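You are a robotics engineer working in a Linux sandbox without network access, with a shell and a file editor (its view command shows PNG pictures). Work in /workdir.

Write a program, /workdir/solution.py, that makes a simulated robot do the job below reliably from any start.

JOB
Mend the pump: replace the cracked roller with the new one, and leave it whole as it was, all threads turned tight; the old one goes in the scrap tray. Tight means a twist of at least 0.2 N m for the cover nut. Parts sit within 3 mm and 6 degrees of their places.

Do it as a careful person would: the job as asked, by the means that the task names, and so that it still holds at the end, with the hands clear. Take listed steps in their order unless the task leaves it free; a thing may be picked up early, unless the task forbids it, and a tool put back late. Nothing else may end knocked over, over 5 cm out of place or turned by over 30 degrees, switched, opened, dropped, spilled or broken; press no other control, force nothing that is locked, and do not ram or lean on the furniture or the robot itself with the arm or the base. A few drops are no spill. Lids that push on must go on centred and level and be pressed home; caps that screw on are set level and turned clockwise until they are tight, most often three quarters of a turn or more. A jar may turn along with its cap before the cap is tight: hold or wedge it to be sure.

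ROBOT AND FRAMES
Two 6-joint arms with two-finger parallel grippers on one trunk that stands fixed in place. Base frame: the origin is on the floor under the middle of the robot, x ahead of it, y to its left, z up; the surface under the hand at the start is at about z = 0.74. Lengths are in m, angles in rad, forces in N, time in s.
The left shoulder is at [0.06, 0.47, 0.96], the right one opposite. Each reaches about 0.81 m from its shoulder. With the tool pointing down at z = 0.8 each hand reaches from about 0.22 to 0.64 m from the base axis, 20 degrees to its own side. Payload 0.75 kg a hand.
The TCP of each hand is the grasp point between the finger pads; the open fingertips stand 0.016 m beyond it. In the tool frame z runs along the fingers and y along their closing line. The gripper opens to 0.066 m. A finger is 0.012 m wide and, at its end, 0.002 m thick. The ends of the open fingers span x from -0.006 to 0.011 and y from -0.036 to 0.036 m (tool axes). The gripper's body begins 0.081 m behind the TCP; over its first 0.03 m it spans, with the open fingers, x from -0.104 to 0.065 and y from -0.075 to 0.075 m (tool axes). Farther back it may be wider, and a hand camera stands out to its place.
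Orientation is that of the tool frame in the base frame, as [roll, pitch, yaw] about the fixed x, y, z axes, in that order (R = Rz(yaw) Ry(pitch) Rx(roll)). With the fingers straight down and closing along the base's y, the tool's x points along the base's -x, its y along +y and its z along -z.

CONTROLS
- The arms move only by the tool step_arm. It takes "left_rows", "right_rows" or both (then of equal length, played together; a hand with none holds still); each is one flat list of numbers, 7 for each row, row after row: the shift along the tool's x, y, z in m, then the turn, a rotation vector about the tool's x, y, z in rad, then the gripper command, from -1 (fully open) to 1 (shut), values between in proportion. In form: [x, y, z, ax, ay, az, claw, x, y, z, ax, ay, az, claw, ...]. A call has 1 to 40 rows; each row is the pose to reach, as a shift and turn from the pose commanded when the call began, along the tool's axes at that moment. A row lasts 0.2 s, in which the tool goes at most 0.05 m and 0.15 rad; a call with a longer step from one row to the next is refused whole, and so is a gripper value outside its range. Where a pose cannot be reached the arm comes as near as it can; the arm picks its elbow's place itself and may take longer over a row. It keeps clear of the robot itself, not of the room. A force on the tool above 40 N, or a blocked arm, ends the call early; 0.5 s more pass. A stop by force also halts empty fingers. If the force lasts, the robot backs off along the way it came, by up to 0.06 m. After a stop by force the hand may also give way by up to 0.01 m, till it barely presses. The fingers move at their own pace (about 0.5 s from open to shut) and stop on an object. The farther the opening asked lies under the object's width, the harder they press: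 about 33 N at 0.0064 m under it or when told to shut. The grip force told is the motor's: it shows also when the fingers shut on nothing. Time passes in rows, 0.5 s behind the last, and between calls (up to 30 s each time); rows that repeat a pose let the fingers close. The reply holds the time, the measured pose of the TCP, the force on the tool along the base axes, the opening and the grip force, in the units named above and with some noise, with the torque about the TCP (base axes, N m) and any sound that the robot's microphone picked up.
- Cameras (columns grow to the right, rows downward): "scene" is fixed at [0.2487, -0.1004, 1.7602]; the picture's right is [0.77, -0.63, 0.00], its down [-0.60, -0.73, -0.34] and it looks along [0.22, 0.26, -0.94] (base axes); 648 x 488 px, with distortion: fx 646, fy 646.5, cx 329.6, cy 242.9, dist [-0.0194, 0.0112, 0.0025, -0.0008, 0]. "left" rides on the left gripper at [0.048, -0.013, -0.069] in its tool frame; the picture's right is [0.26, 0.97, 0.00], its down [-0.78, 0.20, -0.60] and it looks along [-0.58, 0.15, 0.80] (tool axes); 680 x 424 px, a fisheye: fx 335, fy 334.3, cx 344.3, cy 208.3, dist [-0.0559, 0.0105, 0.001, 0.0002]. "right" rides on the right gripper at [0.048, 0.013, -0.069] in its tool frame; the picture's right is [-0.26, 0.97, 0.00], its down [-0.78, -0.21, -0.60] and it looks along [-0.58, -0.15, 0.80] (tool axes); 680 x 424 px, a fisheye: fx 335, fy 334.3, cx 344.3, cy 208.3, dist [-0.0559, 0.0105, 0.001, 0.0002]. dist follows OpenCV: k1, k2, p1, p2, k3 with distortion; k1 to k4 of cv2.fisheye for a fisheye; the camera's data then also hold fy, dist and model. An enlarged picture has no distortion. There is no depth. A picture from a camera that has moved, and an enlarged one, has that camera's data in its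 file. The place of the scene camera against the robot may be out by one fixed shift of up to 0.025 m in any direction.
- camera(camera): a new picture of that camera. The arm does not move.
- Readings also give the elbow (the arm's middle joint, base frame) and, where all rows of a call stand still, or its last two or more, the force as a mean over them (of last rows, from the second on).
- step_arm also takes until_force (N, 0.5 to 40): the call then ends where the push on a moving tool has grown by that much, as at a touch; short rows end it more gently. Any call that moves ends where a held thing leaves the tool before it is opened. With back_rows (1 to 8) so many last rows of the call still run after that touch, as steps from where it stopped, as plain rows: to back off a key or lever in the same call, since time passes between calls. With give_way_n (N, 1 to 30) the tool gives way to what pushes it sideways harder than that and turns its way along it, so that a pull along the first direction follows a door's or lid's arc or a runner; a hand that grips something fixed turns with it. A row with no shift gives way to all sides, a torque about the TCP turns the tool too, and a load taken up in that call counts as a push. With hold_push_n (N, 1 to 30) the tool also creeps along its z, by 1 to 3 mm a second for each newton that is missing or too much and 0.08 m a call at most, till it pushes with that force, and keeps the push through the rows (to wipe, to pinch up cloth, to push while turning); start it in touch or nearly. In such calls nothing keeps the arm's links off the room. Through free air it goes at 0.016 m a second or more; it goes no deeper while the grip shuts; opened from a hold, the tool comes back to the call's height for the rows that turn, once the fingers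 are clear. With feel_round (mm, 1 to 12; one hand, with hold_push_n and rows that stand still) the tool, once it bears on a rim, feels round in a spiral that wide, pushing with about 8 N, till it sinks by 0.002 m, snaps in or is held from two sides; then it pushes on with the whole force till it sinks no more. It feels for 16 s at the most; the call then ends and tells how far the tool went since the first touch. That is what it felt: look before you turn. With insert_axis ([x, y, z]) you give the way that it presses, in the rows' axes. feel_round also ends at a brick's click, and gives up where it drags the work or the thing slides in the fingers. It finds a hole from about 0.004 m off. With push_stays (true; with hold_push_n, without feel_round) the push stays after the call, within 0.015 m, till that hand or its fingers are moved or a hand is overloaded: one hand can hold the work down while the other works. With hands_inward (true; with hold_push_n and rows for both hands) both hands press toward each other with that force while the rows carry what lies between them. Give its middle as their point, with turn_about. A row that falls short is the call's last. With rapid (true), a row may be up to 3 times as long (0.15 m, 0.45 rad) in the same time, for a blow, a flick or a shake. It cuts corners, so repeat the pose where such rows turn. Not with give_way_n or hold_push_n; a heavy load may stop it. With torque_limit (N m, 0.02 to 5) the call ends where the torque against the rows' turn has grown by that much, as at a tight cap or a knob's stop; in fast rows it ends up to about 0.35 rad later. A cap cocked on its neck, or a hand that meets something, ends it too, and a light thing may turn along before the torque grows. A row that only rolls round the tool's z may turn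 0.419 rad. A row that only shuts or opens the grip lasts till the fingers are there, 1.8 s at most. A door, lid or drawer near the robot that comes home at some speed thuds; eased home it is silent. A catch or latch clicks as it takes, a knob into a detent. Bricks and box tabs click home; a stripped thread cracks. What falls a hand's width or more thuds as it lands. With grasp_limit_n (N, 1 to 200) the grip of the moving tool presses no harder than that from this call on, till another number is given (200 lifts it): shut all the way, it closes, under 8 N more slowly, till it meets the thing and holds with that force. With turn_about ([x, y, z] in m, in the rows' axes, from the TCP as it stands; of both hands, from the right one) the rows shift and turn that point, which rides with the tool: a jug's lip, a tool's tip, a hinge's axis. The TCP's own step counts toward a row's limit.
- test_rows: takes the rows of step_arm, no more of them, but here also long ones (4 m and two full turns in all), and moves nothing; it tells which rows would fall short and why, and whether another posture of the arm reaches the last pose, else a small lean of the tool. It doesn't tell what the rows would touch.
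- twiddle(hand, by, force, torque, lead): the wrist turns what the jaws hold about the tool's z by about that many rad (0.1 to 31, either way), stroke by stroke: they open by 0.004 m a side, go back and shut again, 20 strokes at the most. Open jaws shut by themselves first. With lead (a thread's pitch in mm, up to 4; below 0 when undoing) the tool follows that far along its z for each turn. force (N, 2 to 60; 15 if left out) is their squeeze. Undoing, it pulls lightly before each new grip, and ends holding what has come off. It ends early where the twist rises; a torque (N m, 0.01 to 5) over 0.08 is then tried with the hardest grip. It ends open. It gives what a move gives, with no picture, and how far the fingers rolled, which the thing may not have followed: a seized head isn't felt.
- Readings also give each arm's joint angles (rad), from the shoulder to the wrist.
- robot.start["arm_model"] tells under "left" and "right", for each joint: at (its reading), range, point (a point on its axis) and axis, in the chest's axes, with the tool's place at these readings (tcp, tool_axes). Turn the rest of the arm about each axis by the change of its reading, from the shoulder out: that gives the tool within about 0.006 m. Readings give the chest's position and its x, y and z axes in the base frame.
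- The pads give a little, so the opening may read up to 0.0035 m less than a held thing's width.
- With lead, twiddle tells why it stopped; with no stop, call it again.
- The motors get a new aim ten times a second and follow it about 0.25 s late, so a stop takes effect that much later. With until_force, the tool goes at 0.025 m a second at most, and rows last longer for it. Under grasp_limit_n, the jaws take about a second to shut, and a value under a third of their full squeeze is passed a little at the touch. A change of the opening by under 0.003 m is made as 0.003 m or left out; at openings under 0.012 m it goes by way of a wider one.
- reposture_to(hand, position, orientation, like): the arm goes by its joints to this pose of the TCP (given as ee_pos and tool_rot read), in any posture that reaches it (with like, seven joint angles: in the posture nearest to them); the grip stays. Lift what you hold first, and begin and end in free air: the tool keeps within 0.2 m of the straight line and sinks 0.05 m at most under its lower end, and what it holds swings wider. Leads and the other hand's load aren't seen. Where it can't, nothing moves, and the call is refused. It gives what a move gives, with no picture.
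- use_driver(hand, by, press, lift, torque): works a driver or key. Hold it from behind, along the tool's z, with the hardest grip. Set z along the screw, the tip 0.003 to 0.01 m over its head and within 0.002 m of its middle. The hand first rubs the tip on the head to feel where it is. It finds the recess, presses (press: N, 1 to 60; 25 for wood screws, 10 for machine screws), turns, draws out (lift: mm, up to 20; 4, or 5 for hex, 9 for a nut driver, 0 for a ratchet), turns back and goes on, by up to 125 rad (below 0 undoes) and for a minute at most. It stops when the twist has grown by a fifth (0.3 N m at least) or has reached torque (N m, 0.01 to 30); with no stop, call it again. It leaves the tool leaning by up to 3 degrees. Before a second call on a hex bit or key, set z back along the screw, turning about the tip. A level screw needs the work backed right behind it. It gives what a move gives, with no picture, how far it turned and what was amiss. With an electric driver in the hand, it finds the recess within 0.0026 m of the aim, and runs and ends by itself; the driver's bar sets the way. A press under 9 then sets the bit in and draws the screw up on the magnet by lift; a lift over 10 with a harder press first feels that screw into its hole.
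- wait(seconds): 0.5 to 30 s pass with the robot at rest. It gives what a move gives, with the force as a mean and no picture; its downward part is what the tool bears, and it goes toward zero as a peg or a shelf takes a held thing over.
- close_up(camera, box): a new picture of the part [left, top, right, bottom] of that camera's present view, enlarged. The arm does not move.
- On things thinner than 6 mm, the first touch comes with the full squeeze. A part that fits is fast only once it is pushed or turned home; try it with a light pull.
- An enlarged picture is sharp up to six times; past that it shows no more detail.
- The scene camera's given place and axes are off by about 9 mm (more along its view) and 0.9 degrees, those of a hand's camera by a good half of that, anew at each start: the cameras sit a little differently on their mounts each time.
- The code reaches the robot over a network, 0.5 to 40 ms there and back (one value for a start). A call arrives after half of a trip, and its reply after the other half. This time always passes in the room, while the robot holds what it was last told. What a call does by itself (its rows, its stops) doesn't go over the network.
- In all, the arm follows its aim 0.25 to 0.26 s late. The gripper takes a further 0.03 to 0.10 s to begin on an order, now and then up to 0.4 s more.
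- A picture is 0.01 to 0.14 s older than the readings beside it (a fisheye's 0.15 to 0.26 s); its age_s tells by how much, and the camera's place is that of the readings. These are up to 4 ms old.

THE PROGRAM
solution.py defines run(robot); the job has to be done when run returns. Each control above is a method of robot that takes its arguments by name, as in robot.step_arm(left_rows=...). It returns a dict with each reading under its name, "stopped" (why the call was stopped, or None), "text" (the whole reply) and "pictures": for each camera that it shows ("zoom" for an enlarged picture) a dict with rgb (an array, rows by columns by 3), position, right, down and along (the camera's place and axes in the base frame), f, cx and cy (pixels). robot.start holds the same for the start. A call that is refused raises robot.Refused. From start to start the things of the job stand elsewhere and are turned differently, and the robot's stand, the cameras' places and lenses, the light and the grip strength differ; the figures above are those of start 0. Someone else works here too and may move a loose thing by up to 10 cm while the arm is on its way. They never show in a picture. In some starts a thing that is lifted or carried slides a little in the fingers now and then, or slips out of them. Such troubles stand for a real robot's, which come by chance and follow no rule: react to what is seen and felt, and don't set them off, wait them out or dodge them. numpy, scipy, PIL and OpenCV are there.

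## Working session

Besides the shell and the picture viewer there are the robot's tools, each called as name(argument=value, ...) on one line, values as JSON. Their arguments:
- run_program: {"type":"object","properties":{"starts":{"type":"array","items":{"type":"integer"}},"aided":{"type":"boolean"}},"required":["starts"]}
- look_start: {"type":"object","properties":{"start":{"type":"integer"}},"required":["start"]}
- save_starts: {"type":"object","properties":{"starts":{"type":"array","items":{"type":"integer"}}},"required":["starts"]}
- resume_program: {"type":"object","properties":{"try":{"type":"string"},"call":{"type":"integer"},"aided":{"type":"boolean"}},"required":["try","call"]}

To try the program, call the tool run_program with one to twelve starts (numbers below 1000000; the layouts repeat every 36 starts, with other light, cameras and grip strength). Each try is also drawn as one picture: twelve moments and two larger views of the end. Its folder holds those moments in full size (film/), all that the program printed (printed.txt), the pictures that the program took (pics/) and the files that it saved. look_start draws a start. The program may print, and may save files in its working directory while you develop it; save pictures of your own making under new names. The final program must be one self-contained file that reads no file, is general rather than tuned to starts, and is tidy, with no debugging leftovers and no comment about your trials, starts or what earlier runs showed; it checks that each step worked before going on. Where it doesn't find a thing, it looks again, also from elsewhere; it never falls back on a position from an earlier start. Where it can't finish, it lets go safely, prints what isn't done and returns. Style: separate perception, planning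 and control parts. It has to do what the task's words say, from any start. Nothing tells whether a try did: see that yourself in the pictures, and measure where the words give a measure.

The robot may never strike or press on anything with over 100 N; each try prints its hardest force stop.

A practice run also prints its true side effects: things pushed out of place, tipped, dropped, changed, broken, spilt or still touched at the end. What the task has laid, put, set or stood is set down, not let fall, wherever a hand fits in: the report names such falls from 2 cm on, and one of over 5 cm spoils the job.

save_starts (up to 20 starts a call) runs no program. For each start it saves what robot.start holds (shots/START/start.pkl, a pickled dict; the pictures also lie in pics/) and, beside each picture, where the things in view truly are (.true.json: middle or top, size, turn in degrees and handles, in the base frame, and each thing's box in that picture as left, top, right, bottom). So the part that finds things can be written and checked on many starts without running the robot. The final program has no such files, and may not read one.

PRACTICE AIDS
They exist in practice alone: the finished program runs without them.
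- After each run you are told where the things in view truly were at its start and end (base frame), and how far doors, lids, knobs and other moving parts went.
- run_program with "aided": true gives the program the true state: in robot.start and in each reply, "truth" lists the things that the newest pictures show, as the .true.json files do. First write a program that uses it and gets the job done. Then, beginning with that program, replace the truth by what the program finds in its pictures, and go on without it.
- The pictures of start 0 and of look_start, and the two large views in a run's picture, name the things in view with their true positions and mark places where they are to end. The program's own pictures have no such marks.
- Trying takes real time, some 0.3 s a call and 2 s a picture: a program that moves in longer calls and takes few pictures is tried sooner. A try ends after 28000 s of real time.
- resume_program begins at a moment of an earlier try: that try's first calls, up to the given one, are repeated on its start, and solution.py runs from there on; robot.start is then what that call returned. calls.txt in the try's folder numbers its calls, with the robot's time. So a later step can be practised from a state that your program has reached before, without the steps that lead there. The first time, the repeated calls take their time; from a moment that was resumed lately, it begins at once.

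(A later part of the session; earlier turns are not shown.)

run_program(starts=[197,166,167,169,174,176,177,168,172,150,162,170], aided=true)

```text
start 197: the program ran to its end; ended at 1253 s after 593 calls; force stops 0; side effects: pp worn was dropped, not set down; picture: runs/046_start197/film.png
truly, at the start (base frame, m): pump drive middle [0.433, 0.292, 0.821], turned -89.0 degrees; roller middle [0.414, 0.109, 0.765], turned 171.0 degrees; roller middle [0.446, 0.27, 0.847], turned -89.0 degrees; roller plate middle [0.433, 0.292, 0.872], turned -89.0 degrees; pump cover middle [0.433, 0.292, 0.884], turned -89.0 degrees; shaft cap middle [0.433, 0.292, 0.891], turned -89.0 degrees; cover nut middle [0.431, 0.374, 0.858], turned -89.0 degrees; cover nut middle [0.435, 0.21, 0.858], turned -89.0 degrees; cracked roller middle [0.408, 0.291, 0.847], turned -89.0 degrees; scrap top [0.48, -0.011, 0.754], turned -91.0 degrees; brown mailer middle [0.365, -0.49, 0.741], turned -90.0 degrees; brown mailer back wall middle [0.463, -0.49, 0.741], turned to -0.0 degrees (shut 90.0, open 0.0); brown mailer left outer wall middle [0.365, -0.35, 0.741], turned to 0.0 degrees (shut 90.0, open 0.0); brown mailer front wall middle [0.267, -0.49, 0.741], turned to 0.0 degrees (shut 90.0, open 0.0); brown mailer left back ear middle [0.462, -0.355, 0.741], turned to 0.0 degrees (shut 90.0, open 0.0); brown mailer left wall top middle [0.365, -0.315, 0.741], turned to 0.0 degrees (shut 90.0, open 0.0)
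truly, at the end (base frame, m): pump drive middle [0.43, 0.291, 0.821], turned -89.0 degrees; roller middle [0.414, 0.109, 0.765], turned 171.0 degrees; roller middle [0.443, 0.27, 0.847], turned -89.0 degrees; roller middle [0.443, 0.313, 0.847], turned -89.0 degrees; roller plate middle [0.303, 0.399, 0.76], turned -112.0 degrees; pump cover middle [0.286, 0.166, 0.789], turned -112.0 degrees; shaft cap middle [0.278, 0.282, 0.758], turned -157.0 degrees; cover nut middle [0.387, 0.35, 0.838], turned 61.0 degrees; cover nut middle [0.302, 0.328, 0.758], turned 24.0 degrees; cracked roller middle [0.398, -0.096, 0.751], turned -10.0 degrees; scrap top [0.481, -0.011, 0.754], turned -91.0 degrees; brown mailer left front ear middle [0.268, -0.355, 0.741], turned to -0.0 degrees (shut 90.0, open 0.0); brown mailer left outer wall middle [0.365, -0.35, 0.741], turned to 0.0 degrees (shut 90.0, open 0.0); brown mailer left wall top middle [0.365, -0.315, 0.741], turned to 0.0 degrees (shut 90.0, open 0.0); brown mailer left inner wall middle [0.365, -0.281, 0.741], turned to 0.0 degrees (shut 90.0, open 0.0); sample label middle [0.486, -0.185, 0.815], turned -90.0 degrees
truly, parts that move: brown mailer back wall turns from 90 (shut) to 0 (open) degrees: -0 at the start, -0 to -0 on the way, -0 at the end; brown mailer left outer wall turns from 90 (shut) to 0 (open) degrees: 0 at the start, 0 to 0 on the way, 0 at the end; brown mailer front wall turns from 90 (shut) to 0 (open) degrees: 0 at the start, 0 to 0 on the way, 0 at the end; brown mailer left back ear turns from 90 (shut) to 0 (open) degrees: 0 at the start, 0 to 0 on the way, 0 at the end; brown mailer left wall top turns from 90 (shut) to 0 (open) degrees: 0 at the start, 0 to 0 on the way, 0 at the end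; brown mailer left front ear turns from 90 (shut) to 0 (open) degrees: -0 at the start, -0 to -0 on the way, -0 at the end; brown mailer left inner wall turns from 90 (shut) to 0 (open) degrees: 0 at the start, 0 to 0 on the way, 0 at the end
Could not take out the cracked roller: the cracked roller does not show in its place. Not done: take out the cracked roller; fit the new roller; fit the roller plate; fit the shaft cap; fit the cover; put on the left cover nut; screw on the right cover nut; leave the pump near its place; tighten the left cover nut; put the cracked roller in the scrap tray.

start 166: the program ran to its end; ended at 1222 s after 632 calls; force stops 0; side effects: none; picture: runs/046_start166/film.png
truly, at the start (base frame, m): pump drive middle [0.327, 0.134, 0.821], turned -91.0 degrees; roller middle [0.363, 0.324, 0.765], turned 21.0 degrees; roller middle [0.339, 0.112, 0.847], turned -91.0 degrees; roller middle [0.34, 0.156, 0.847], turned -91.0 degrees; roller plate middle [0.327, 0.134, 0.872], turned -91.0 degrees; pump cover middle [0.327, 0.134, 0.884], turned -91.0 degrees; shaft cap middle [0.327, 0.134, 0.891], turned -91.0 degrees; cover nut middle [0.329, 0.216, 0.858], turned -91.0 degrees; cover nut middle [0.325, 0.052, 0.858], turned -91.0 degrees; cracked roller middle [0.302, 0.135, 0.847], turned -91.0 degrees; scrap top [0.504, 0.099, 0.754], turned 22.0 degrees; sample label middle [0.436, -0.285, 0.815], turned -90.0 degrees; brown mailer left back ear middle [0.412, -0.455, 0.741], turned to 0.0 degrees (shut 90.0, open 0.0); brown mailer left outer wall middle [0.315, -0.45, 0.741], turned to 0.0 degrees (shut 90.0, open 0.0); brown mailer left wall top middle [0.315, -0.415, 0.741], turned to 0.0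 degrees (shut 90.0, open 0.0); brown mailer left lid wing middle [0.511, -0.469, 0.741], turned to 0.0 degrees (shut 90.0, open 0.0)
truly, at the end (base frame, m): pump drive middle [0.325, 0.133, 0.821], turned -92.0 degrees; roller middle [0.3, 0.134, 0.847], turned 45.0 degrees; roller middle [0.337, 0.111, 0.847], turned -92.0 degrees; roller middle [0.338, 0.155, 0.847], turned -92.0 degrees; roller plate middle [0.325, 0.133, 0.872], turned -92.0 degrees; pump cover middle [0.325, 0.133, 0.884], turned -92.0 degrees; shaft cap middle [0.325, 0.133, 0.891], turned -56.0 degrees; cover nut middle [0.327, 0.215, 0.858], turned 55.0 degrees; cover nut middle [0.322, 0.051, 0.858], turned -100.0 degrees; cracked roller middle [0.505, 0.097, 0.769], turned -134.0 degrees; scrap top [0.505, 0.098, 0.754], turned 22.0 degrees; sample label middle [0.436, -0.285, 0.815], turned -90.0 degrees; brown mailer left inner wall middle [0.315, -0.381, 0.741], turned to 0.0 degrees (shut 90.0, open 0.0); brown mailer left wall top middle [0.315, -0.415, 0.741], turned to 0.0 degrees (shut 90.0, open 0.0); brown mailer left outer wall middle [0.315, -0.45, 0.741], turned to 0.0 degrees (shut 90.0, open 0.0); label feeder middle [0.471, -0.285, 0.777], turned -90.0 degrees
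truly, parts that move: brown mailer left back ear turns from 90 (shut) to 0 (open) degrees: 0 at the start, 0 to 0 on the way, 0 at the end; brown mailer left outer wall turns from 90 (shut) to 0 (open) degrees: 0 at the start, 0 to 0 on the way, 0 at the end; brown mailer left wall top turns from 90 (shut) to 0 (open) degrees: 0 at the start, 0 to 0 on the way, 0 at the end; brown mailer left lid wing turns from 90 (shut) to 0 (open) degrees: 0 at the start, 0 to 0 on the way, 0 at the end; brown mailer left inner wall turns from 90 (shut) to 0 (open) degrees: 0 at the start, 0 to 0 on the way, 0 at the end
The pump is mended and closed, and the cracked roller is in the scrap tray.

start 167: the program ran to its end; ended at 1233 s after 673 calls; force stops 0; side effects: none; picture: runs/046_start167/film.png
truly, at the start (base frame, m): pump drive middle [0.426, 0.2, 0.821], turned -101.0 degrees; roller middle [0.273, 0.165, 0.765], turned -106.0 degrees; roller middle [0.434, 0.176, 0.847], turned -101.0 degrees; roller plate middle [0.426, 0.2, 0.872], turned -101.0 degrees; pump cover middle [0.426, 0.2, 0.884], turned -101.0 degrees; shaft cap middle [0.426, 0.2, 0.891], turned -101.0 degrees; cover nut middle [0.442, 0.28, 0.858], turned -101.0 degrees; cover nut middle [0.41, 0.119, 0.858], turned -101.0 degrees; cracked roller middle [0.401, 0.204, 0.847], turned -101.0 degrees; scrap top [0.406, -0.02, 0.754], turned 125.0 degrees; scrap tray middle [0.406, -0.02, 0.763], turned 125.0 degrees; blue kit board middle [0.358, 0.125, 0.745], turned -92.0 degrees; sample label middle [0.436, -0.285, 0.815], turned -90.0 degrees; label feeder middle [0.471, -0.285, 0.777], turned -90.0 degrees; green lead middle [0.489, 0.495, 0.743]
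truly, at the end (base frame, m): pump drive middle [0.423, 0.2, 0.821], turned -101.0 degrees; roller middle [0.399, 0.205, 0.847], turned -62.0 degrees; roller middle [0.432, 0.177, 0.847], turned -100.0 degrees; roller middle [0.44, 0.219, 0.847], turned -100.0 degrees; roller plate middle [0.424, 0.2, 0.872], turned -100.0 degrees; pump cover middle [0.423, 0.199, 0.884], turned -101.0 degrees; shaft cap middle [0.423, 0.2, 0.891], turned -89.0 degrees; cover nut middle [0.438, 0.281, 0.858], turned -148.0 degrees; cover nut middle [0.408, 0.12, 0.858], turned -141.0 degrees; cracked roller middle [0.41, -0.026, 0.769], turned -145.0 degrees; scrap top [0.406, -0.02, 0.754], turned 125.0 degrees; sample label middle [0.436, -0.285, 0.815], turned -90.0 degrees; brown mailer left inner wall middle [0.315, -0.381, 0.741], turned to 0.0 degrees (shut 90.0, open 0.0); brown mailer left wall top middle [0.315, -0.415, 0.741], turned to 0.0 degrees (shut 90.0, open 0.0); brown mailer left outer wall middle [0.315, -0.45, 0.741], turned to 0.0 degrees (shut 90.0, open 0.0); label feeder middle [0.471, -0.285, 0.777], turned -90.0 degrees
truly, parts that move: brown mailer left inner wall turns from 90 (shut) to 0 (open) degrees: 0 at the start, 0 to 0 on the way, 0 at the end; brown mailer left wall top turns from 90 (shut) to 0 (open) degrees: 0 at the start, 0 to 0 on the way, 0 at the end; brown mailer left outer wall turns from 90 (shut) to 0 (open) degrees: 0 at the start, 0 to 0 on the way, 0 at the end
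The pump is mended and closed, and the cracked roller is in the scrap tray.

start 169: the program ran to its end; ended at 991 s after 432 calls; force stops 0; side effects: none; picture: runs/046_start169/film.png
truly, at the start (base frame, m): pump drive middle [0.362, 0.18, 0.821], turned -86.0 degrees; roller middle [0.546, 0.308, 0.765], turned 141.0 degrees; roller middle [0.376, 0.159, 0.847], turned -86.0 degrees; roller middle [0.373, 0.202, 0.847], turned -86.0 degrees; roller plate middle [0.362, 0.18, 0.872], turned -86.0 degrees; pump cover middle [0.362, 0.18, 0.884], turned -86.0 degrees; shaft cap middle [0.362, 0.18, 0.891], turned -86.0 degrees; cover nut middle [0.356, 0.261, 0.858], turned -86.0 degrees; cover nut middle [0.367, 0.098, 0.858], turned -86.0 degrees; cracked roller middle [0.337, 0.178, 0.847], turned -86.0 degrees; scrap top [0.529, -0.044, 0.754], turned -90.0 degrees; blue kit board middle [0.429, 0.186, 0.745], turned -90.0 degrees; scrap tray middle [0.529, -0.044, 0.763], turned -90.0 degrees; sample label middle [0.536, -0.235, 0.815], turned -90.0 degrees
truly, at the end (base frame, m): pump drive middle [0.359, 0.179, 0.821], turned -87.0 degrees; roller middle [0.546, 0.308, 0.765], turned 141.0 degrees; roller middle [0.373, 0.159, 0.847], turned -87.0 degrees; roller middle [0.37, 0.202, 0.847], turned -87.0 degrees; roller plate middle [0.509, 0.38, 0.76], turned -110.0 degrees; pump cover middle [0.366, 0.361, 0.789], turned -155.0 degrees; shaft cap middle [0.314, 0.011, 0.758], turned 93.0 degrees; cover nut middle [0.482, 0.273, 0.758], turned -157.0 degrees; cover nut middle [0.501, 0.217, 0.758], turned -91.0 degrees; cracked roller middle [0.342, 0.151, 0.849], turned -34.0 degrees; scrap top [0.529, -0.044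, 0.754], turned -90.0 degrees; brown mailer left front ear middle [0.318, -0.405, 0.741], turned to -0.0 degrees (shut 90.0, open 0.0); brown mailer left wall top middle [0.415, -0.365, 0.741], turned to 0.0 degrees (shut 90.0, open 0.0); brown mailer left inner wall middle [0.415, -0.331, 0.741], turned to 0.0 degrees (shut 90.0, open 0.0); brown mailer left outer wall middle [0.415, -0.4, 0.741], turned to 0.0 degrees (shut 90.0, open 0.0); sample label middle [0.536, -0.235, 0.815], turned -90.0 degrees
truly, parts that move: brown mailer left front ear turns from 90 (shut) to 0 (open) degrees: -0 at the start, -0 to -0 on the way, -0 at the end; brown mailer left wall top turns from 90 (shut) to 0 (open) degrees: 0 at the start, 0 to 0 on the way, 0 at the end; brown mailer left inner wall turns from 90 (shut) to 0 (open) degrees: 0 at the start, 0 to 0 on the way, 0 at the end; brown mailer left outer wall turns from 90 (shut) to 0 (open) degrees: 0 at the start, 0 to 0 on the way, 0 at the end
Could not take out the cracked roller: the cracked roller does not show in its place. Not done: take out the cracked roller; fit the new roller; fit the roller plate; fit the shaft cap; fit the cover; put on the left cover nut; screw on the right cover nut; leave the pump near its place; tighten the left cover nut; put the cracked roller in the scrap tray.

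start 174: the program ran to its end; ended at 1442 s after 717 calls; force stops 0; side effects: none; picture: runs/046_start174/film.png
truly, at the start (base frame, m): pump drive middle [0.511, 0.286, 0.821], turned -76.0 degrees; roller middle [0.376, 0.204, 0.765], turned -33.0 degrees; roller middle [0.528, 0.268, 0.847], turned -76.0 degrees; roller plate middle [0.511, 0.286, 0.872], turned -76.0 degrees; pump cover middle [0.511, 0.286, 0.884], turned -76.0 degrees; shaft cap middle [0.511, 0.286, 0.891], turned -76.0 degrees; cover nut middle [0.491, 0.365, 0.858], turned -76.0 degrees; cover nut middle [0.531, 0.206, 0.858], turned -76.0 degrees; cracked roller middle [0.486, 0.28, 0.847], turned -76.0 degrees; scrap top [0.493, 0.041, 0.754], turned -18.0 degrees; brown mailer middle [0.365, -0.49, 0.741], turned -90.0 degrees; brown mailer back wall middle [0.463, -0.49, 0.741], turned to -0.0 degrees (shut 90.0, open 0.0); brown mailer left outer wall middle [0.365, -0.35, 0.741], turned to 0.0 degrees (shut 90.0, open 0.0); brown mailer front wall middle [0.267, -0.49, 0.741], turned to 0.0 degrees (shut 90.0, open 0.0); brown mailer left back ear middle [0.462, -0.355, 0.741], turned to 0.0 degrees (shut 90.0, open 0.0); brown mailer left wall top middle [0.365, -0.315, 0.741], turned to 0.0 degrees (shut 90.0, open 0.0)
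truly, at the end (base frame, m): pump drive middle [0.509, 0.285, 0.821], turned -76.0 degrees; roller middle [0.485, 0.279, 0.847], turned 25.0 degrees; roller middle [0.527, 0.267, 0.847], turned -76.0 degrees; roller middle [0.516, 0.309, 0.847], turned -76.0 degrees; roller plate middle [0.509, 0.285, 0.872], turned -77.0 degrees; pump cover middle [0.508, 0.285, 0.884], turned -76.0 degrees; shaft cap middle [0.509, 0.285, 0.891], turned -58.0 degrees; cover nut middle [0.489, 0.365, 0.858], turned -20.0 degrees; cover nut middle [0.529, 0.205, 0.858], turned 89.0 degrees; cracked roller middle [0.482, 0.053, 0.769], turned -135.0 degrees; scrap top [0.493, 0.041, 0.754], turned -18.0 degrees; brown mailer left front ear middle [0.268, -0.355, 0.741], turned to -0.0 degrees (shut 90.0, open 0.0); brown mailer left outer wall middle [0.365, -0.35, 0.741], turned to 0.0 degrees (shut 90.0, open 0.0); brown mailer left wall top middle [0.365, -0.315, 0.741], turned to 0.0 degrees (shut 90.0, open 0.0); brown mailer left inner wall middle [0.365, -0.281, 0.741], turned to 0.0 degrees (shut 90.0, open 0.0); sample label middle [0.486, -0.185, 0.815], turned -90.0 degrees
truly, parts that move: brown mailer back wall turns from 90 (shut) to 0 (open) degrees: -0 at the start, -0 to -0 on the way, -0 at the end; brown mailer left outer wall turns from 90 (shut) to 0 (open) degrees: 0 at the start, 0 to 0 on the way, 0 at the end; brown mailer front wall turns from 90 (shut) to 0 (open) degrees: 0 at the start, 0 to 0 on the way, 0 at the end; brown mailer left back ear turns from 90 (shut) to 0 (open) degrees: 0 at the start, 0 to 0 on the way, 0 at the end; brown mailer left wall top turns from 90 (shut) to 0 (open) degrees: 0 at the start, 0 to 0 on the way, 0 at the end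; brown mailer left front ear turns from 90 (shut) to 0 (open) degrees: -0 at the start, -0 to -0 on the way, -0 at the end; brown mailer left inner wall turns from 90 (shut) to 0 (open) degrees: 0 at the start, 0 to 0 on the way, 0 at the end
The pump is mended and closed, and the cracked roller is in the scrap tray.

start 176: the program ran to its end; ended at 1325 s after 701 calls; force stops 0; side effects: none; picture: runs/046_start176/film.png
truly, at the start (base frame, m): pump drive middle [0.461, 0.22, 0.821], turned -90.0 degrees; roller middle [0.39, 0.041, 0.765], turned -65.0 degrees; roller middle [0.474, 0.242, 0.847], turned -90.0 degrees; roller plate middle [0.461, 0.22, 0.872], turned -90.0 degrees; pump cover middle [0.461, 0.22, 0.884], turned -90.0 degrees; shaft cap middle [0.461, 0.22, 0.891], turned -90.0 degrees; cover nut middle [0.462, 0.302, 0.858], turned -90.0 degrees; cover nut middle [0.461, 0.138, 0.858], turned -90.0 degrees; cracked roller middle [0.436, 0.221, 0.847], turned -90.0 degrees; scrap top [0.459, -0.038, 0.754], turned 13.0 degrees; scrap tray middle [0.459, -0.038, 0.763], turned 13.0 degrees; blue kit board middle [0.415, 0.128, 0.745], turned -82.0 degrees; sample label middle [0.436, -0.285, 0.815], turned -90.0 degrees; green lead middle [0.489, 0.495, 0.743]; label feeder middle [0.471, -0.285, 0.777], turned -90.0 degrees
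truly, at the end (base frame, m): pump drive middle [0.458, 0.22, 0.821], turned -91.0 degrees; roller middle [0.434, 0.22, 0.847], turned -14.0 degrees; roller middle [0.471, 0.198, 0.847], turned -92.0 degrees; roller middle [0.472, 0.241, 0.847], turned -92.0 degrees; roller plate middle [0.459, 0.22, 0.872], turned -92.0 degrees; pump cover middle [0.459, 0.219, 0.884], turned -91.0 degrees; shaft cap middle [0.458, 0.22, 0.891], turned -1.0 degrees; cover nut middle [0.46, 0.302, 0.858], turned 63.0 degrees; cover nut middle [0.456, 0.138, 0.858], turned 71.0 degrees; cracked roller middle [0.446, -0.037, 0.769], turned -143.0 degrees; scrap top [0.459, -0.038, 0.754], turned 13.0 degrees; sample label middle [0.436, -0.285, 0.815], turned -90.0 degrees; brown mailer left inner wall middle [0.315, -0.381, 0.741], turned to 0.0 degrees (shut 90.0, open 0.0); brown mailer left wall top middle [0.315, -0.415, 0.741], turned to 0.0 degrees (shut 90.0, open 0.0); brown mailer left outer wall middle [0.315, -0.45, 0.741], turned to 0.0 degrees (shut 90.0, open 0.0); label feeder middle [0.471, -0.285, 0.777], turned -90.0 degrees
truly, parts that move: brown mailer left inner wall turns from 90 (shut) to 0 (open) degrees: 0 at the start, 0 to 0 on the way, 0 at the end; brown mailer left wall top turns from 90 (shut) to 0 (open) degrees: 0 at the start, 0 to 0 on the way, 0 at the end; brown mailer left outer wall turns from 90 (shut) to 0 (open) degrees: 0 at the start, 0 to 0 on the way, 0 at the end; brown mailer left front ear turns from 90 (shut) to 0 (open) degrees: -0 at the start, -0 to -0 on the way, -0 at the end
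The pump is mended and closed, and the cracked roller is in the scrap tray.

start 177: the program ran to its end; ended at 1283 s after 679 calls; force stops 0; side effects: none; picture: runs/046_start177/film.png
truly, at the start (base frame, m): pump drive middle [0.384, 0.177, 0.821], turned -91.0 degrees; roller middle [0.412, 0.512, 0.765], turned 38.0 degrees; roller middle [0.396, 0.155, 0.847], turned -91.0 degrees; roller plate middle [0.384, 0.177, 0.872], turned -91.0 degrees; pump cover middle [0.384, 0.177, 0.884], turned -91.0 degrees; shaft cap middle [0.384, 0.177, 0.891], turned -91.0 degrees; cover nut middle [0.385, 0.259, 0.858], turned -91.0 degrees; cover nut middle [0.383, 0.095, 0.858], turned -91.0 degrees; cracked roller middle [0.359, 0.177, 0.847], turned -91.0 degrees; scrap top [0.569, 0.226, 0.754], turned -157.0 degrees; sample label middle [0.536, -0.135, 0.815], turned -90.0 degrees; brown mailer left inner wall middle [0.415, -0.231, 0.741], turned to 0.0 degrees (shut 90.0, open 0.0); brown mailer left wall top middle [0.415, -0.265, 0.741], turned to 0.0 degrees (shut 90.0, open 0.0); label feeder middle [0.571, -0.135, 0.777], turned -90.0 degrees; brown mailer left front ear middle [0.318, -0.305, 0.741], turned to -0.0 degrees (shut 90.0, open 0.0); blue kit board middle [0.429, 0.285, 0.745], turned -89.0 degrees
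truly, at the end (base frame, m): pump drive middle [0.382, 0.176, 0.821], turned -91.0 degrees; roller middle [0.357, 0.176, 0.847], turned 108.0 degrees; roller middle [0.394, 0.154, 0.847], turned -91.0 degrees; roller middle [0.395, 0.198, 0.847], turned -90.0 degrees; roller plate middle [0.382, 0.176, 0.872], turned -91.0 degrees; pump cover middle [0.382, 0.176, 0.884], turned -91.0 degrees; shaft cap middle [0.382, 0.176, 0.891], turned -98.0 degrees; cover nut middle [0.383, 0.258, 0.858], turned -8.0 degrees; cover nut middle [0.38, 0.094, 0.858], turned 37.0 degrees; cracked roller middle [0.568, 0.225, 0.769], turned -119.0 degrees; scrap top [0.569, 0.226, 0.754], turned -157.0 degrees; brown mailer left front ear middle [0.318, -0.305, 0.741], turned to -0.0 degrees (shut 90.0, open 0.0); brown mailer front wall middle [0.317, -0.44, 0.741], turned to 0.0 degrees (shut 90.0, open 0.0); brown mailer left outer wall middle [0.415, -0.3, 0.741], turned to 0.0 degrees (shut 90.0, open 0.0); brown mailer middle [0.415, -0.44, 0.741], turned -90.0 degrees; brown mailer left wall top middle [0.415, -0.265, 0.741], turned to 0.0 degrees (shut 90.0, open 0.0)
truly, parts that move: brown mailer left inner wall turns from 90 (shut) to 0 (open) degrees: 0 at the start, 0 to 0 on the way, 0 at the end; brown mailer left wall top turns from 90 (shut) to 0 (open) degrees: 0 at the start, 0 to 0 on the way, 0 at the end; brown mailer left front ear turns from 90 (shut) to 0 (open) degrees: -0 at the start, -0 to -0 on the way, -0 at the end; brown mailer front wall turns from 90 (shut) to 0 (open) degrees: 0 at the start, 0 to 0 on the way, 0 at the end; brown mailer left outer wall turns from 90 (shut) to 0 (open) degrees: 0 at the start, 0 to 0 on the way, 0 at the end
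The pump is mended and closed, and the cracked roller is in the scrap tray.

start 168: the program ran to its end; ended at 1380 s after 779 calls; force stops 0; side effects: pp worn was dropped, not set down; picture: runs/046_start168/film.png
truly, at the start (base frame, m): pump drive middle [0.414, 0.143, 0.821], turned -93.0 degrees; roller middle [0.514, 0.138, 0.765], turned -13.0 degrees; roller middle [0.425, 0.121, 0.847], turned -93.0 degrees; roller middle [0.427, 0.164, 0.847], turned -93.0 degrees; roller plate middle [0.414, 0.143, 0.872], turned -93.0 degrees; pump cover middle [0.414, 0.143, 0.884], turned -93.0 degrees; shaft cap middle [0.414, 0.143, 0.891], turned -93.0 degrees; cover nut middle [0.418, 0.225, 0.858], turned -93.0 degrees; cover nut middle [0.409, 0.062, 0.858], turned -93.0 degrees; cracked roller middle [0.389, 0.145, 0.847], turned -93.0 degrees; scrap top [0.52, -0.049, 0.754], turned -92.0 degrees; blue kit board middle [0.427, 0.183, 0.745], turned -92.0 degrees; sample label middle [0.486, -0.235, 0.815], turned -90.0 degrees; scrap tray middle [0.52, -0.049, 0.763], turned -92.0 degrees; label feeder middle [0.521, -0.235, 0.777], turned -90.0 degrees; brown mailer left inner wall middle [0.365, -0.331, 0.741], turned to 0.0 degrees (shut 90.0, open 0.0)
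truly, at the end (base frame, m): pump drive middle [0.4, 0.136, 0.821], turned -90.0 degrees; roller middle [0.375, 0.136, 0.847], turned 162.0 degrees; roller middle [0.413, 0.114, 0.847], turned -90.0 degrees; roller middle [0.413, 0.158, 0.847], turned -90.0 degrees; roller plate middle [0.4, 0.136, 0.872], turned -90.0 degrees; pump cover middle [0.4, 0.136, 0.884], turned -91.0 degrees; shaft cap middle [0.4, 0.136, 0.891], turned -96.0 degrees; cover nut middle [0.401, 0.218, 0.858], turned 179.0 degrees; cover nut middle [0.399, 0.054, 0.858], turned -134.0 degrees; cracked roller middle [0.53, -0.059, 0.765], turned -167.0 degrees; scrap top [0.521, -0.05, 0.754], turned -91.0 degrees; brown mailer left front ear middle [0.268, -0.405, 0.741], turned to -0.0 degrees (shut 90.0, open 0.0); sample label middle [0.486, -0.235, 0.815], turned -90.0 degrees; brown mailer left wall top middle [0.365, -0.365, 0.741], turned to 0.0 degrees (shut 90.0, open 0.0); brown mailer left inner wall middle [0.365, -0.331, 0.741], turned to 0.0 degrees (shut 90.0, open 0.0); brown mailer left outer wall middle [0.365, -0.4, 0.741], turned to 0.0 degrees (shut 90.0, open 0.0)
truly, parts that move: brown mailer left inner wall turns from 90 (shut) to 0 (open) degrees: 0 at the start, 0 to 0 on the way, 0 at the end; brown mailer left front ear turns from 90 (shut) to 0 (open) degrees: -0 at the start, -0 to -0 on the way, -0 at the end; brown mailer left wall top turns from 90 (shut) to 0 (open) degrees: 0 at the start, 0 to 0 on the way, 0 at the end; brown mailer left outer wall turns from 90 (shut) to 0 (open) degrees: 0 at the start, 0 to 0 on the way, 0 at the end
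The pump is mended and closed, and the cracked roller is in the scrap tray.

start 172: the program ran to its end; ended at 1902 s after 1092 calls; force stops 0; side effects: none; picture: runs/046_start172/film.png
truly, at the start (base frame, m): pump drive middle [0.503, 0.145, 0.821], turned -46.0 degrees; roller middle [0.494, 0.387, 0.765], turned -138.0 degrees; roller middle [0.497, 0.169, 0.847], turned -46.0 degrees; roller plate middle [0.503, 0.145, 0.872], turned -46.0 degrees; pump cover middle [0.503, 0.145, 0.884], turned -46.0 degrees; shaft cap middle [0.503, 0.145, 0.891], turned -46.0 degrees; cover nut middle [0.446, 0.204, 0.858], turned -46.0 degrees; cover nut middle [0.561, 0.086, 0.858], turned -46.0 degrees; cracked roller middle [0.485, 0.128, 0.847], turned -46.0 degrees; scrap top [0.605, -0.046, 0.754], turned -88.0 degrees; blue kit board middle [0.497, 0.18, 0.745], turned -88.0 degrees; sample label middle [0.536, -0.235, 0.815], turned -90.0 degrees; scrap tray middle [0.605, -0.046, 0.763], turned -88.0 degrees
truly, at the end (base frame, m): pump drive middle [0.502, 0.155, 0.821], turned -48.0 degrees; roller middle [0.483, 0.139, 0.847], turned -85.0 degrees; roller middle [0.526, 0.147, 0.847], turned -49.0 degrees; roller middle [0.496, 0.18, 0.847], turned -48.0 degrees; roller plate middle [0.502, 0.155, 0.872], turned -169.0 degrees; pump cover middle [0.501, 0.155, 0.884], turned -48.0 degrees; shaft cap middle [0.502, 0.155, 0.891], turned -63.0 degrees; cover nut middle [0.447, 0.216, 0.858], turned 116.0 degrees; cover nut middle [0.556, 0.094, 0.858], turned -118.0 degrees; cracked roller middle [0.6, -0.058, 0.769], turned -19.0 degrees; scrap top [0.605, -0.046, 0.754], turned -88.0 degrees; brown mailer left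 front ear middle [0.318, -0.405, 0.741], turned to -0.0 degrees (shut 90.0, open 0.0); brown mailer left wall top middle [0.415, -0.365, 0.741], turned to 0.0 degrees (shut 90.0, open 0.0); brown mailer left inner wall middle [0.415, -0.331, 0.741], turned to 0.0 degrees (shut 90.0, open 0.0); brown mailer left outer wall middle [0.415, -0.4, 0.741], turned to 0.0 degrees (shut 90.0, open 0.0); sample label middle [0.536, -0.235, 0.815], turned -90.0 degrees
truly, parts that move: brown mailer left front ear turns from 90 (shut) to 0 (open) degrees: -0 at the start, -0 to -0 on the way, -0 at the end; brown mailer left wall top turns from 90 (shut) to 0 (open) degrees: 0 at the start, 0 to 0 on the way, 0 at the end; brown mailer left inner wall turns from 90 (shut) to 0 (open) degrees: 0 at the start, 0 to 0 on the way, 0 at the end; brown mailer left outer wall turns from 90 (shut) to 0 (open) degrees: 0 at the start, 0 to 0 on the way, 0 at the end; brown mailer left back ear turns from 90 (shut) to 0 (open) degrees: 0 at the start, 0 to 0 on the way, 0 at the end; brown mailer front wall turns from 90 (shut) to 0 (open) degrees: 0 at the start, 0 to 0 on the way, 0 at the end
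The pump is mended and closed, and the cracked roller is in the scrap tray.

start 150: the program ran to its end; ended at 1258 s after 651 calls; force stops 0; side effects: none; picture: runs/046_start150/film.png
truly, at the start (base frame, m): pump drive middle [0.35, 0.122, 0.821], turned -95.0 degrees; roller middle [0.398, 0.359, 0.765], turned 37.0 degrees; roller middle [0.361, 0.099, 0.847], turned -95.0 degrees; roller plate middle [0.35, 0.122, 0.872], turned -95.0 degrees; pump cover middle [0.35, 0.122, 0.884], turned -95.0 degrees; shaft cap middle [0.35, 0.122, 0.891], turned -95.0 degrees; cover nut middle [0.358, 0.204, 0.858], turned -95.0 degrees; cover nut middle [0.343, 0.04, 0.858], turned -95.0 degrees; cracked roller middle [0.326, 0.124, 0.847], turned -95.0 degrees; scrap top [0.447, -0.071, 0.754], turned -96.0 degrees; blue kit board middle [0.373, 0.168, 0.745], turned -96.0 degrees; sample label middle [0.436, -0.235, 0.815], turned -90.0 degrees; scrap tray middle [0.447, -0.071, 0.763], turned -96.0 degrees; label feeder middle [0.471, -0.235, 0.777], turned -90.0 degrees; brown mailer left inner wall middle [0.315, -0.331, 0.741], turned to 0.0 degrees (shut 90.0, open 0.0); brown mailer left wall top middle [0.315, -0.365, 0.741], turned to 0.0 degrees (shut 90.0, open 0.0)
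truly, at the end (base frame, m): pump drive middle [0.348, 0.121, 0.821], turned -96.0 degrees; roller middle [0.324, 0.123, 0.847], turned 2.0 degrees; roller middle [0.359, 0.098, 0.847], turned -96.0 degrees; roller middle [0.363, 0.141, 0.847], turned -96.0 degrees; roller plate middle [0.349, 0.121, 0.872], turned -96.0 degrees; pump cover middle [0.349, 0.121, 0.884], turned -96.0 degrees; shaft cap middle [0.348, 0.121, 0.891], turned -99.0 degrees; cover nut middle [0.357, 0.203, 0.858], turned 170.0 degrees; cover nut middle [0.34, 0.04, 0.858], turned 89.0 degrees; cracked roller middle [0.455, -0.083, 0.769], turned -114.0 degrees; scrap top [0.447, -0.072, 0.754], turned -96.0 degrees; sample label middle [0.436, -0.235, 0.815], turned -90.0 degrees; brown mailer left inner wall middle [0.315, -0.331, 0.741], turned to 0.0 degrees (shut 90.0, open 0.0); brown mailer left wall top middle [0.315, -0.365, 0.741], turned to 0.0 degrees (shut 90.0, open 0.0); brown mailer left outer wall middle [0.315, -0.4, 0.741], turned to 0.0 degrees (shut 90.0, open 0.0); brown mailer left front ear middle [0.218, -0.405, 0.741], turned to -0.0 degrees (shut 90.0, open 0.0)
truly, parts that move: brown mailer left inner wall turns from 90 (shut) to 0 (open) degrees: 0 at the start, 0 to 0 on the way, 0 at the end; brown mailer left wall top turns from 90 (shut) to 0 (open) degrees: 0 at the start, 0 to 0 on the way, 0 at the end; brown mailer left outer wall turns from 90 (shut) to 0 (open) degrees: 0 at the start, 0 to 0 on the way, 0 at the end; brown mailer left front ear turns from 90 (shut) to 0 (open) degrees: -0 at the start, -0 to -0 on the way, -0 at the end
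The pump is mended and closed, and the cracked roller is in the scrap tray.

start 162: the program ran to its end; ended at 1422 s after 770 calls; force stops 2, the hardest at 50 N; side effects: none; picture: runs/046_start162/film.png
truly, at the start (base frame, m): pump drive middle [0.432, 0.119, 0.821], turned -87.0 degrees; roller middle [0.558, 0.145, 0.765], turned 55.0 degrees; roller middle [0.445, 0.098, 0.847], turned -87.0 degrees; roller plate middle [0.432, 0.119, 0.872], turned -87.0 degrees; pump cover middle [0.432, 0.119, 0.884], turned -87.0 degrees; shaft cap middle [0.432, 0.119, 0.891], turned -87.0 degrees; cover nut middle [0.428, 0.201, 0.858], turned -87.0 degrees; cover nut middle [0.436, 0.037, 0.858], turned -87.0 degrees; cracked roller middle [0.407, 0.117, 0.847], turned -87.0 degrees; scrap top [0.554, -0.117, 0.754], turned -95.0 degrees; sample label middle [0.486, -0.285, 0.815], turned -90.0 degrees; blue kit board middle [0.474, 0.121, 0.745], turned -95.0 degrees; scrap tray middle [0.554, -0.117, 0.763], turned -95.0 degrees; label feeder middle [0.521, -0.285, 0.777], turned -90.0 degrees
truly, at the end (base frame, m): pump drive middle [0.428, 0.117, 0.821], turned -88.0 degrees; roller middle [0.404, 0.116, 0.847], turned 149.0 degrees; roller middle [0.441, 0.096, 0.847], turned -88.0 degrees; roller middle [0.44, 0.139, 0.847], turned -88.0 degrees; roller plate middle [0.428, 0.117, 0.872], turned -89.0 degrees; pump cover middle [0.429, 0.117, 0.884], turned -88.0 degrees; shaft cap middle [0.428, 0.117, 0.891], turned 7.0 degrees; cover nut middle [0.426, 0.199, 0.858], turned 53.0 degrees; cover nut middle [0.43, 0.035, 0.858], turned 75.0 degrees; cracked roller middle [0.546, -0.13, 0.769], turned -40.0 degrees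; scrap top [0.554, -0.117, 0.754], turned -95.0 degrees; sample label middle [0.486, -0.285, 0.815], turned -90.0 degrees; brown mailer left inner wall middle [0.365, -0.381, 0.741], turned to 0.0 degrees (shut 90.0, open 0.0); brown mailer left wall top middle [0.365, -0.415, 0.741], turned to 0.0 degrees (shut 90.0, open 0.0); brown mailer left front ear middle [0.268, -0.455, 0.741], turned to -0.0 degrees (shut 90.0, open 0.0); brown mailer left outer wall middle [0.365, -0.45, 0.741], turned to 0.0 degrees (shut 90.0, open 0.0)
truly, parts that move: brown mailer left inner wall turns from 90 (shut) to 0 (open) degrees: 0 at the start, 0 to 0 on the way, 0 at the end; brown mailer left wall top turns from 90 (shut) to 0 (open) degrees: 0 at the start, 0 to 0 on the way, 0 at the end; brown mailer left front ear turns from 90 (shut) to 0 (open) degrees: -0 at the start, -0 to -0 on the way, -0 at the end; brown mailer left outer wall turns from 90 (shut) to 0 (open) degrees: 0 at the start, 0 to 0 on the way, 0 at the end; brown mailer left back ear turns from 90 (shut) to 0 (open) degrees: 0 at the start, 0 to 0 on the way, 0 at the end
The pump is mended and closed, and the cracked roller is in the scrap tray.

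start 170: the program ran to its end; ended at 1672 s after 885 calls; force stops 0; side effects: none; picture: runs/046_start170/film.png
truly, at the start (base frame, m): pump drive middle [0.358, 0.18, 0.821], turned -98.0 degrees; roller middle [0.475, 0.187, 0.765], turned 34.0 degrees; roller middle [0.367, 0.157, 0.847], turned -98.0 degrees; roller middle [0.373, 0.2, 0.847], turned -98.0 degrees; roller plate middle [0.358, 0.18, 0.872], turned -98.0 degrees; pump cover middle [0.358, 0.18, 0.884], turned -98.0 degrees; shaft cap middle [0.358, 0.18, 0.891], turned -98.0 degrees; cover nut middle [0.369, 0.261, 0.858], turned -98.0 degrees; cover nut middle [0.347, 0.099, 0.858], turned -98.0 degrees; cracked roller middle [0.333, 0.183, 0.847], turned -98.0 degrees; scrap top [0.46, -0.053, 0.754], turned -92.0 degrees; blue kit board middle [0.37, 0.181, 0.745], turned -92.0 degrees; scrap tray middle [0.46, -0.053, 0.763], turned -92.0 degrees; sample label middle [0.436, -0.235, 0.815], turned -90.0 degrees; label feeder middle [0.471, -0.235, 0.777], turned -90.0 degrees; green lead middle [0.489, 0.545, 0.743]
truly, at the end (base frame, m): pump drive middle [0.356, 0.18, 0.821], turned -98.0 degrees; roller middle [0.331, 0.183, 0.847], turned 60.0 degrees; roller middle [0.365, 0.157, 0.847], turned -98.0 degrees; roller middle [0.371, 0.2, 0.847], turned -98.0 degrees; roller plate middle [0.355, 0.18, 0.872], turned -98.0 degrees; pump cover middle [0.355, 0.181, 0.884], turned -98.0 degrees; shaft cap middle [0.356, 0.18, 0.891], turned -93.0 degrees; cover nut middle [0.367, 0.261, 0.858], turned 20.0 degrees; cover nut middle [0.345, 0.099, 0.858], turned 117.0 degrees; cracked roller middle [0.458, -0.043, 0.769], turned -140.0 degrees;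 scrap top [0.46, -0.053, 0.754], turned -92.0 degrees; sample label middle [0.436, -0.235, 0.815], turned -90.0 degrees; brown mailer left wall top middle [0.315, -0.365, 0.741], turned to 0.0 degrees (shut 90.0, open 0.0); brown mailer left inner wall middle [0.315, -0.331, 0.741], turned to 0.0 degrees (shut 90.0, open 0.0); brown mailer left outer wall middle [0.315, -0.4, 0.741], turned to 0.0 degrees (shut 90.0, open 0.0); brown mailer left front ear middle [0.218, -0.405, 0.741], turned to -0.0 degrees (shut 90.0, open 0.0)
truly, parts that move: brown mailer left wall top turns from 90 (shut) to 0 (open) degrees: 0 at the start, 0 to 0 on the way, 0 at the end; brown mailer left inner wall turns from 90 (shut) to 0 (open) degrees: 0 at the start, 0 to 0 on the way, 0 at the end; brown mailer left outer wall turns from 90 (shut) to 0 (open) degrees: 0 at the start, 0 to 0 on the way, 0 at the end; brown mailer left front ear turns from 90 (shut) to 0 (open) degrees: -0 at the start, -0 to -0 on the way, -0 at the end
The pump is mended and closed, and the cracked roller is in the scrap tray.
```

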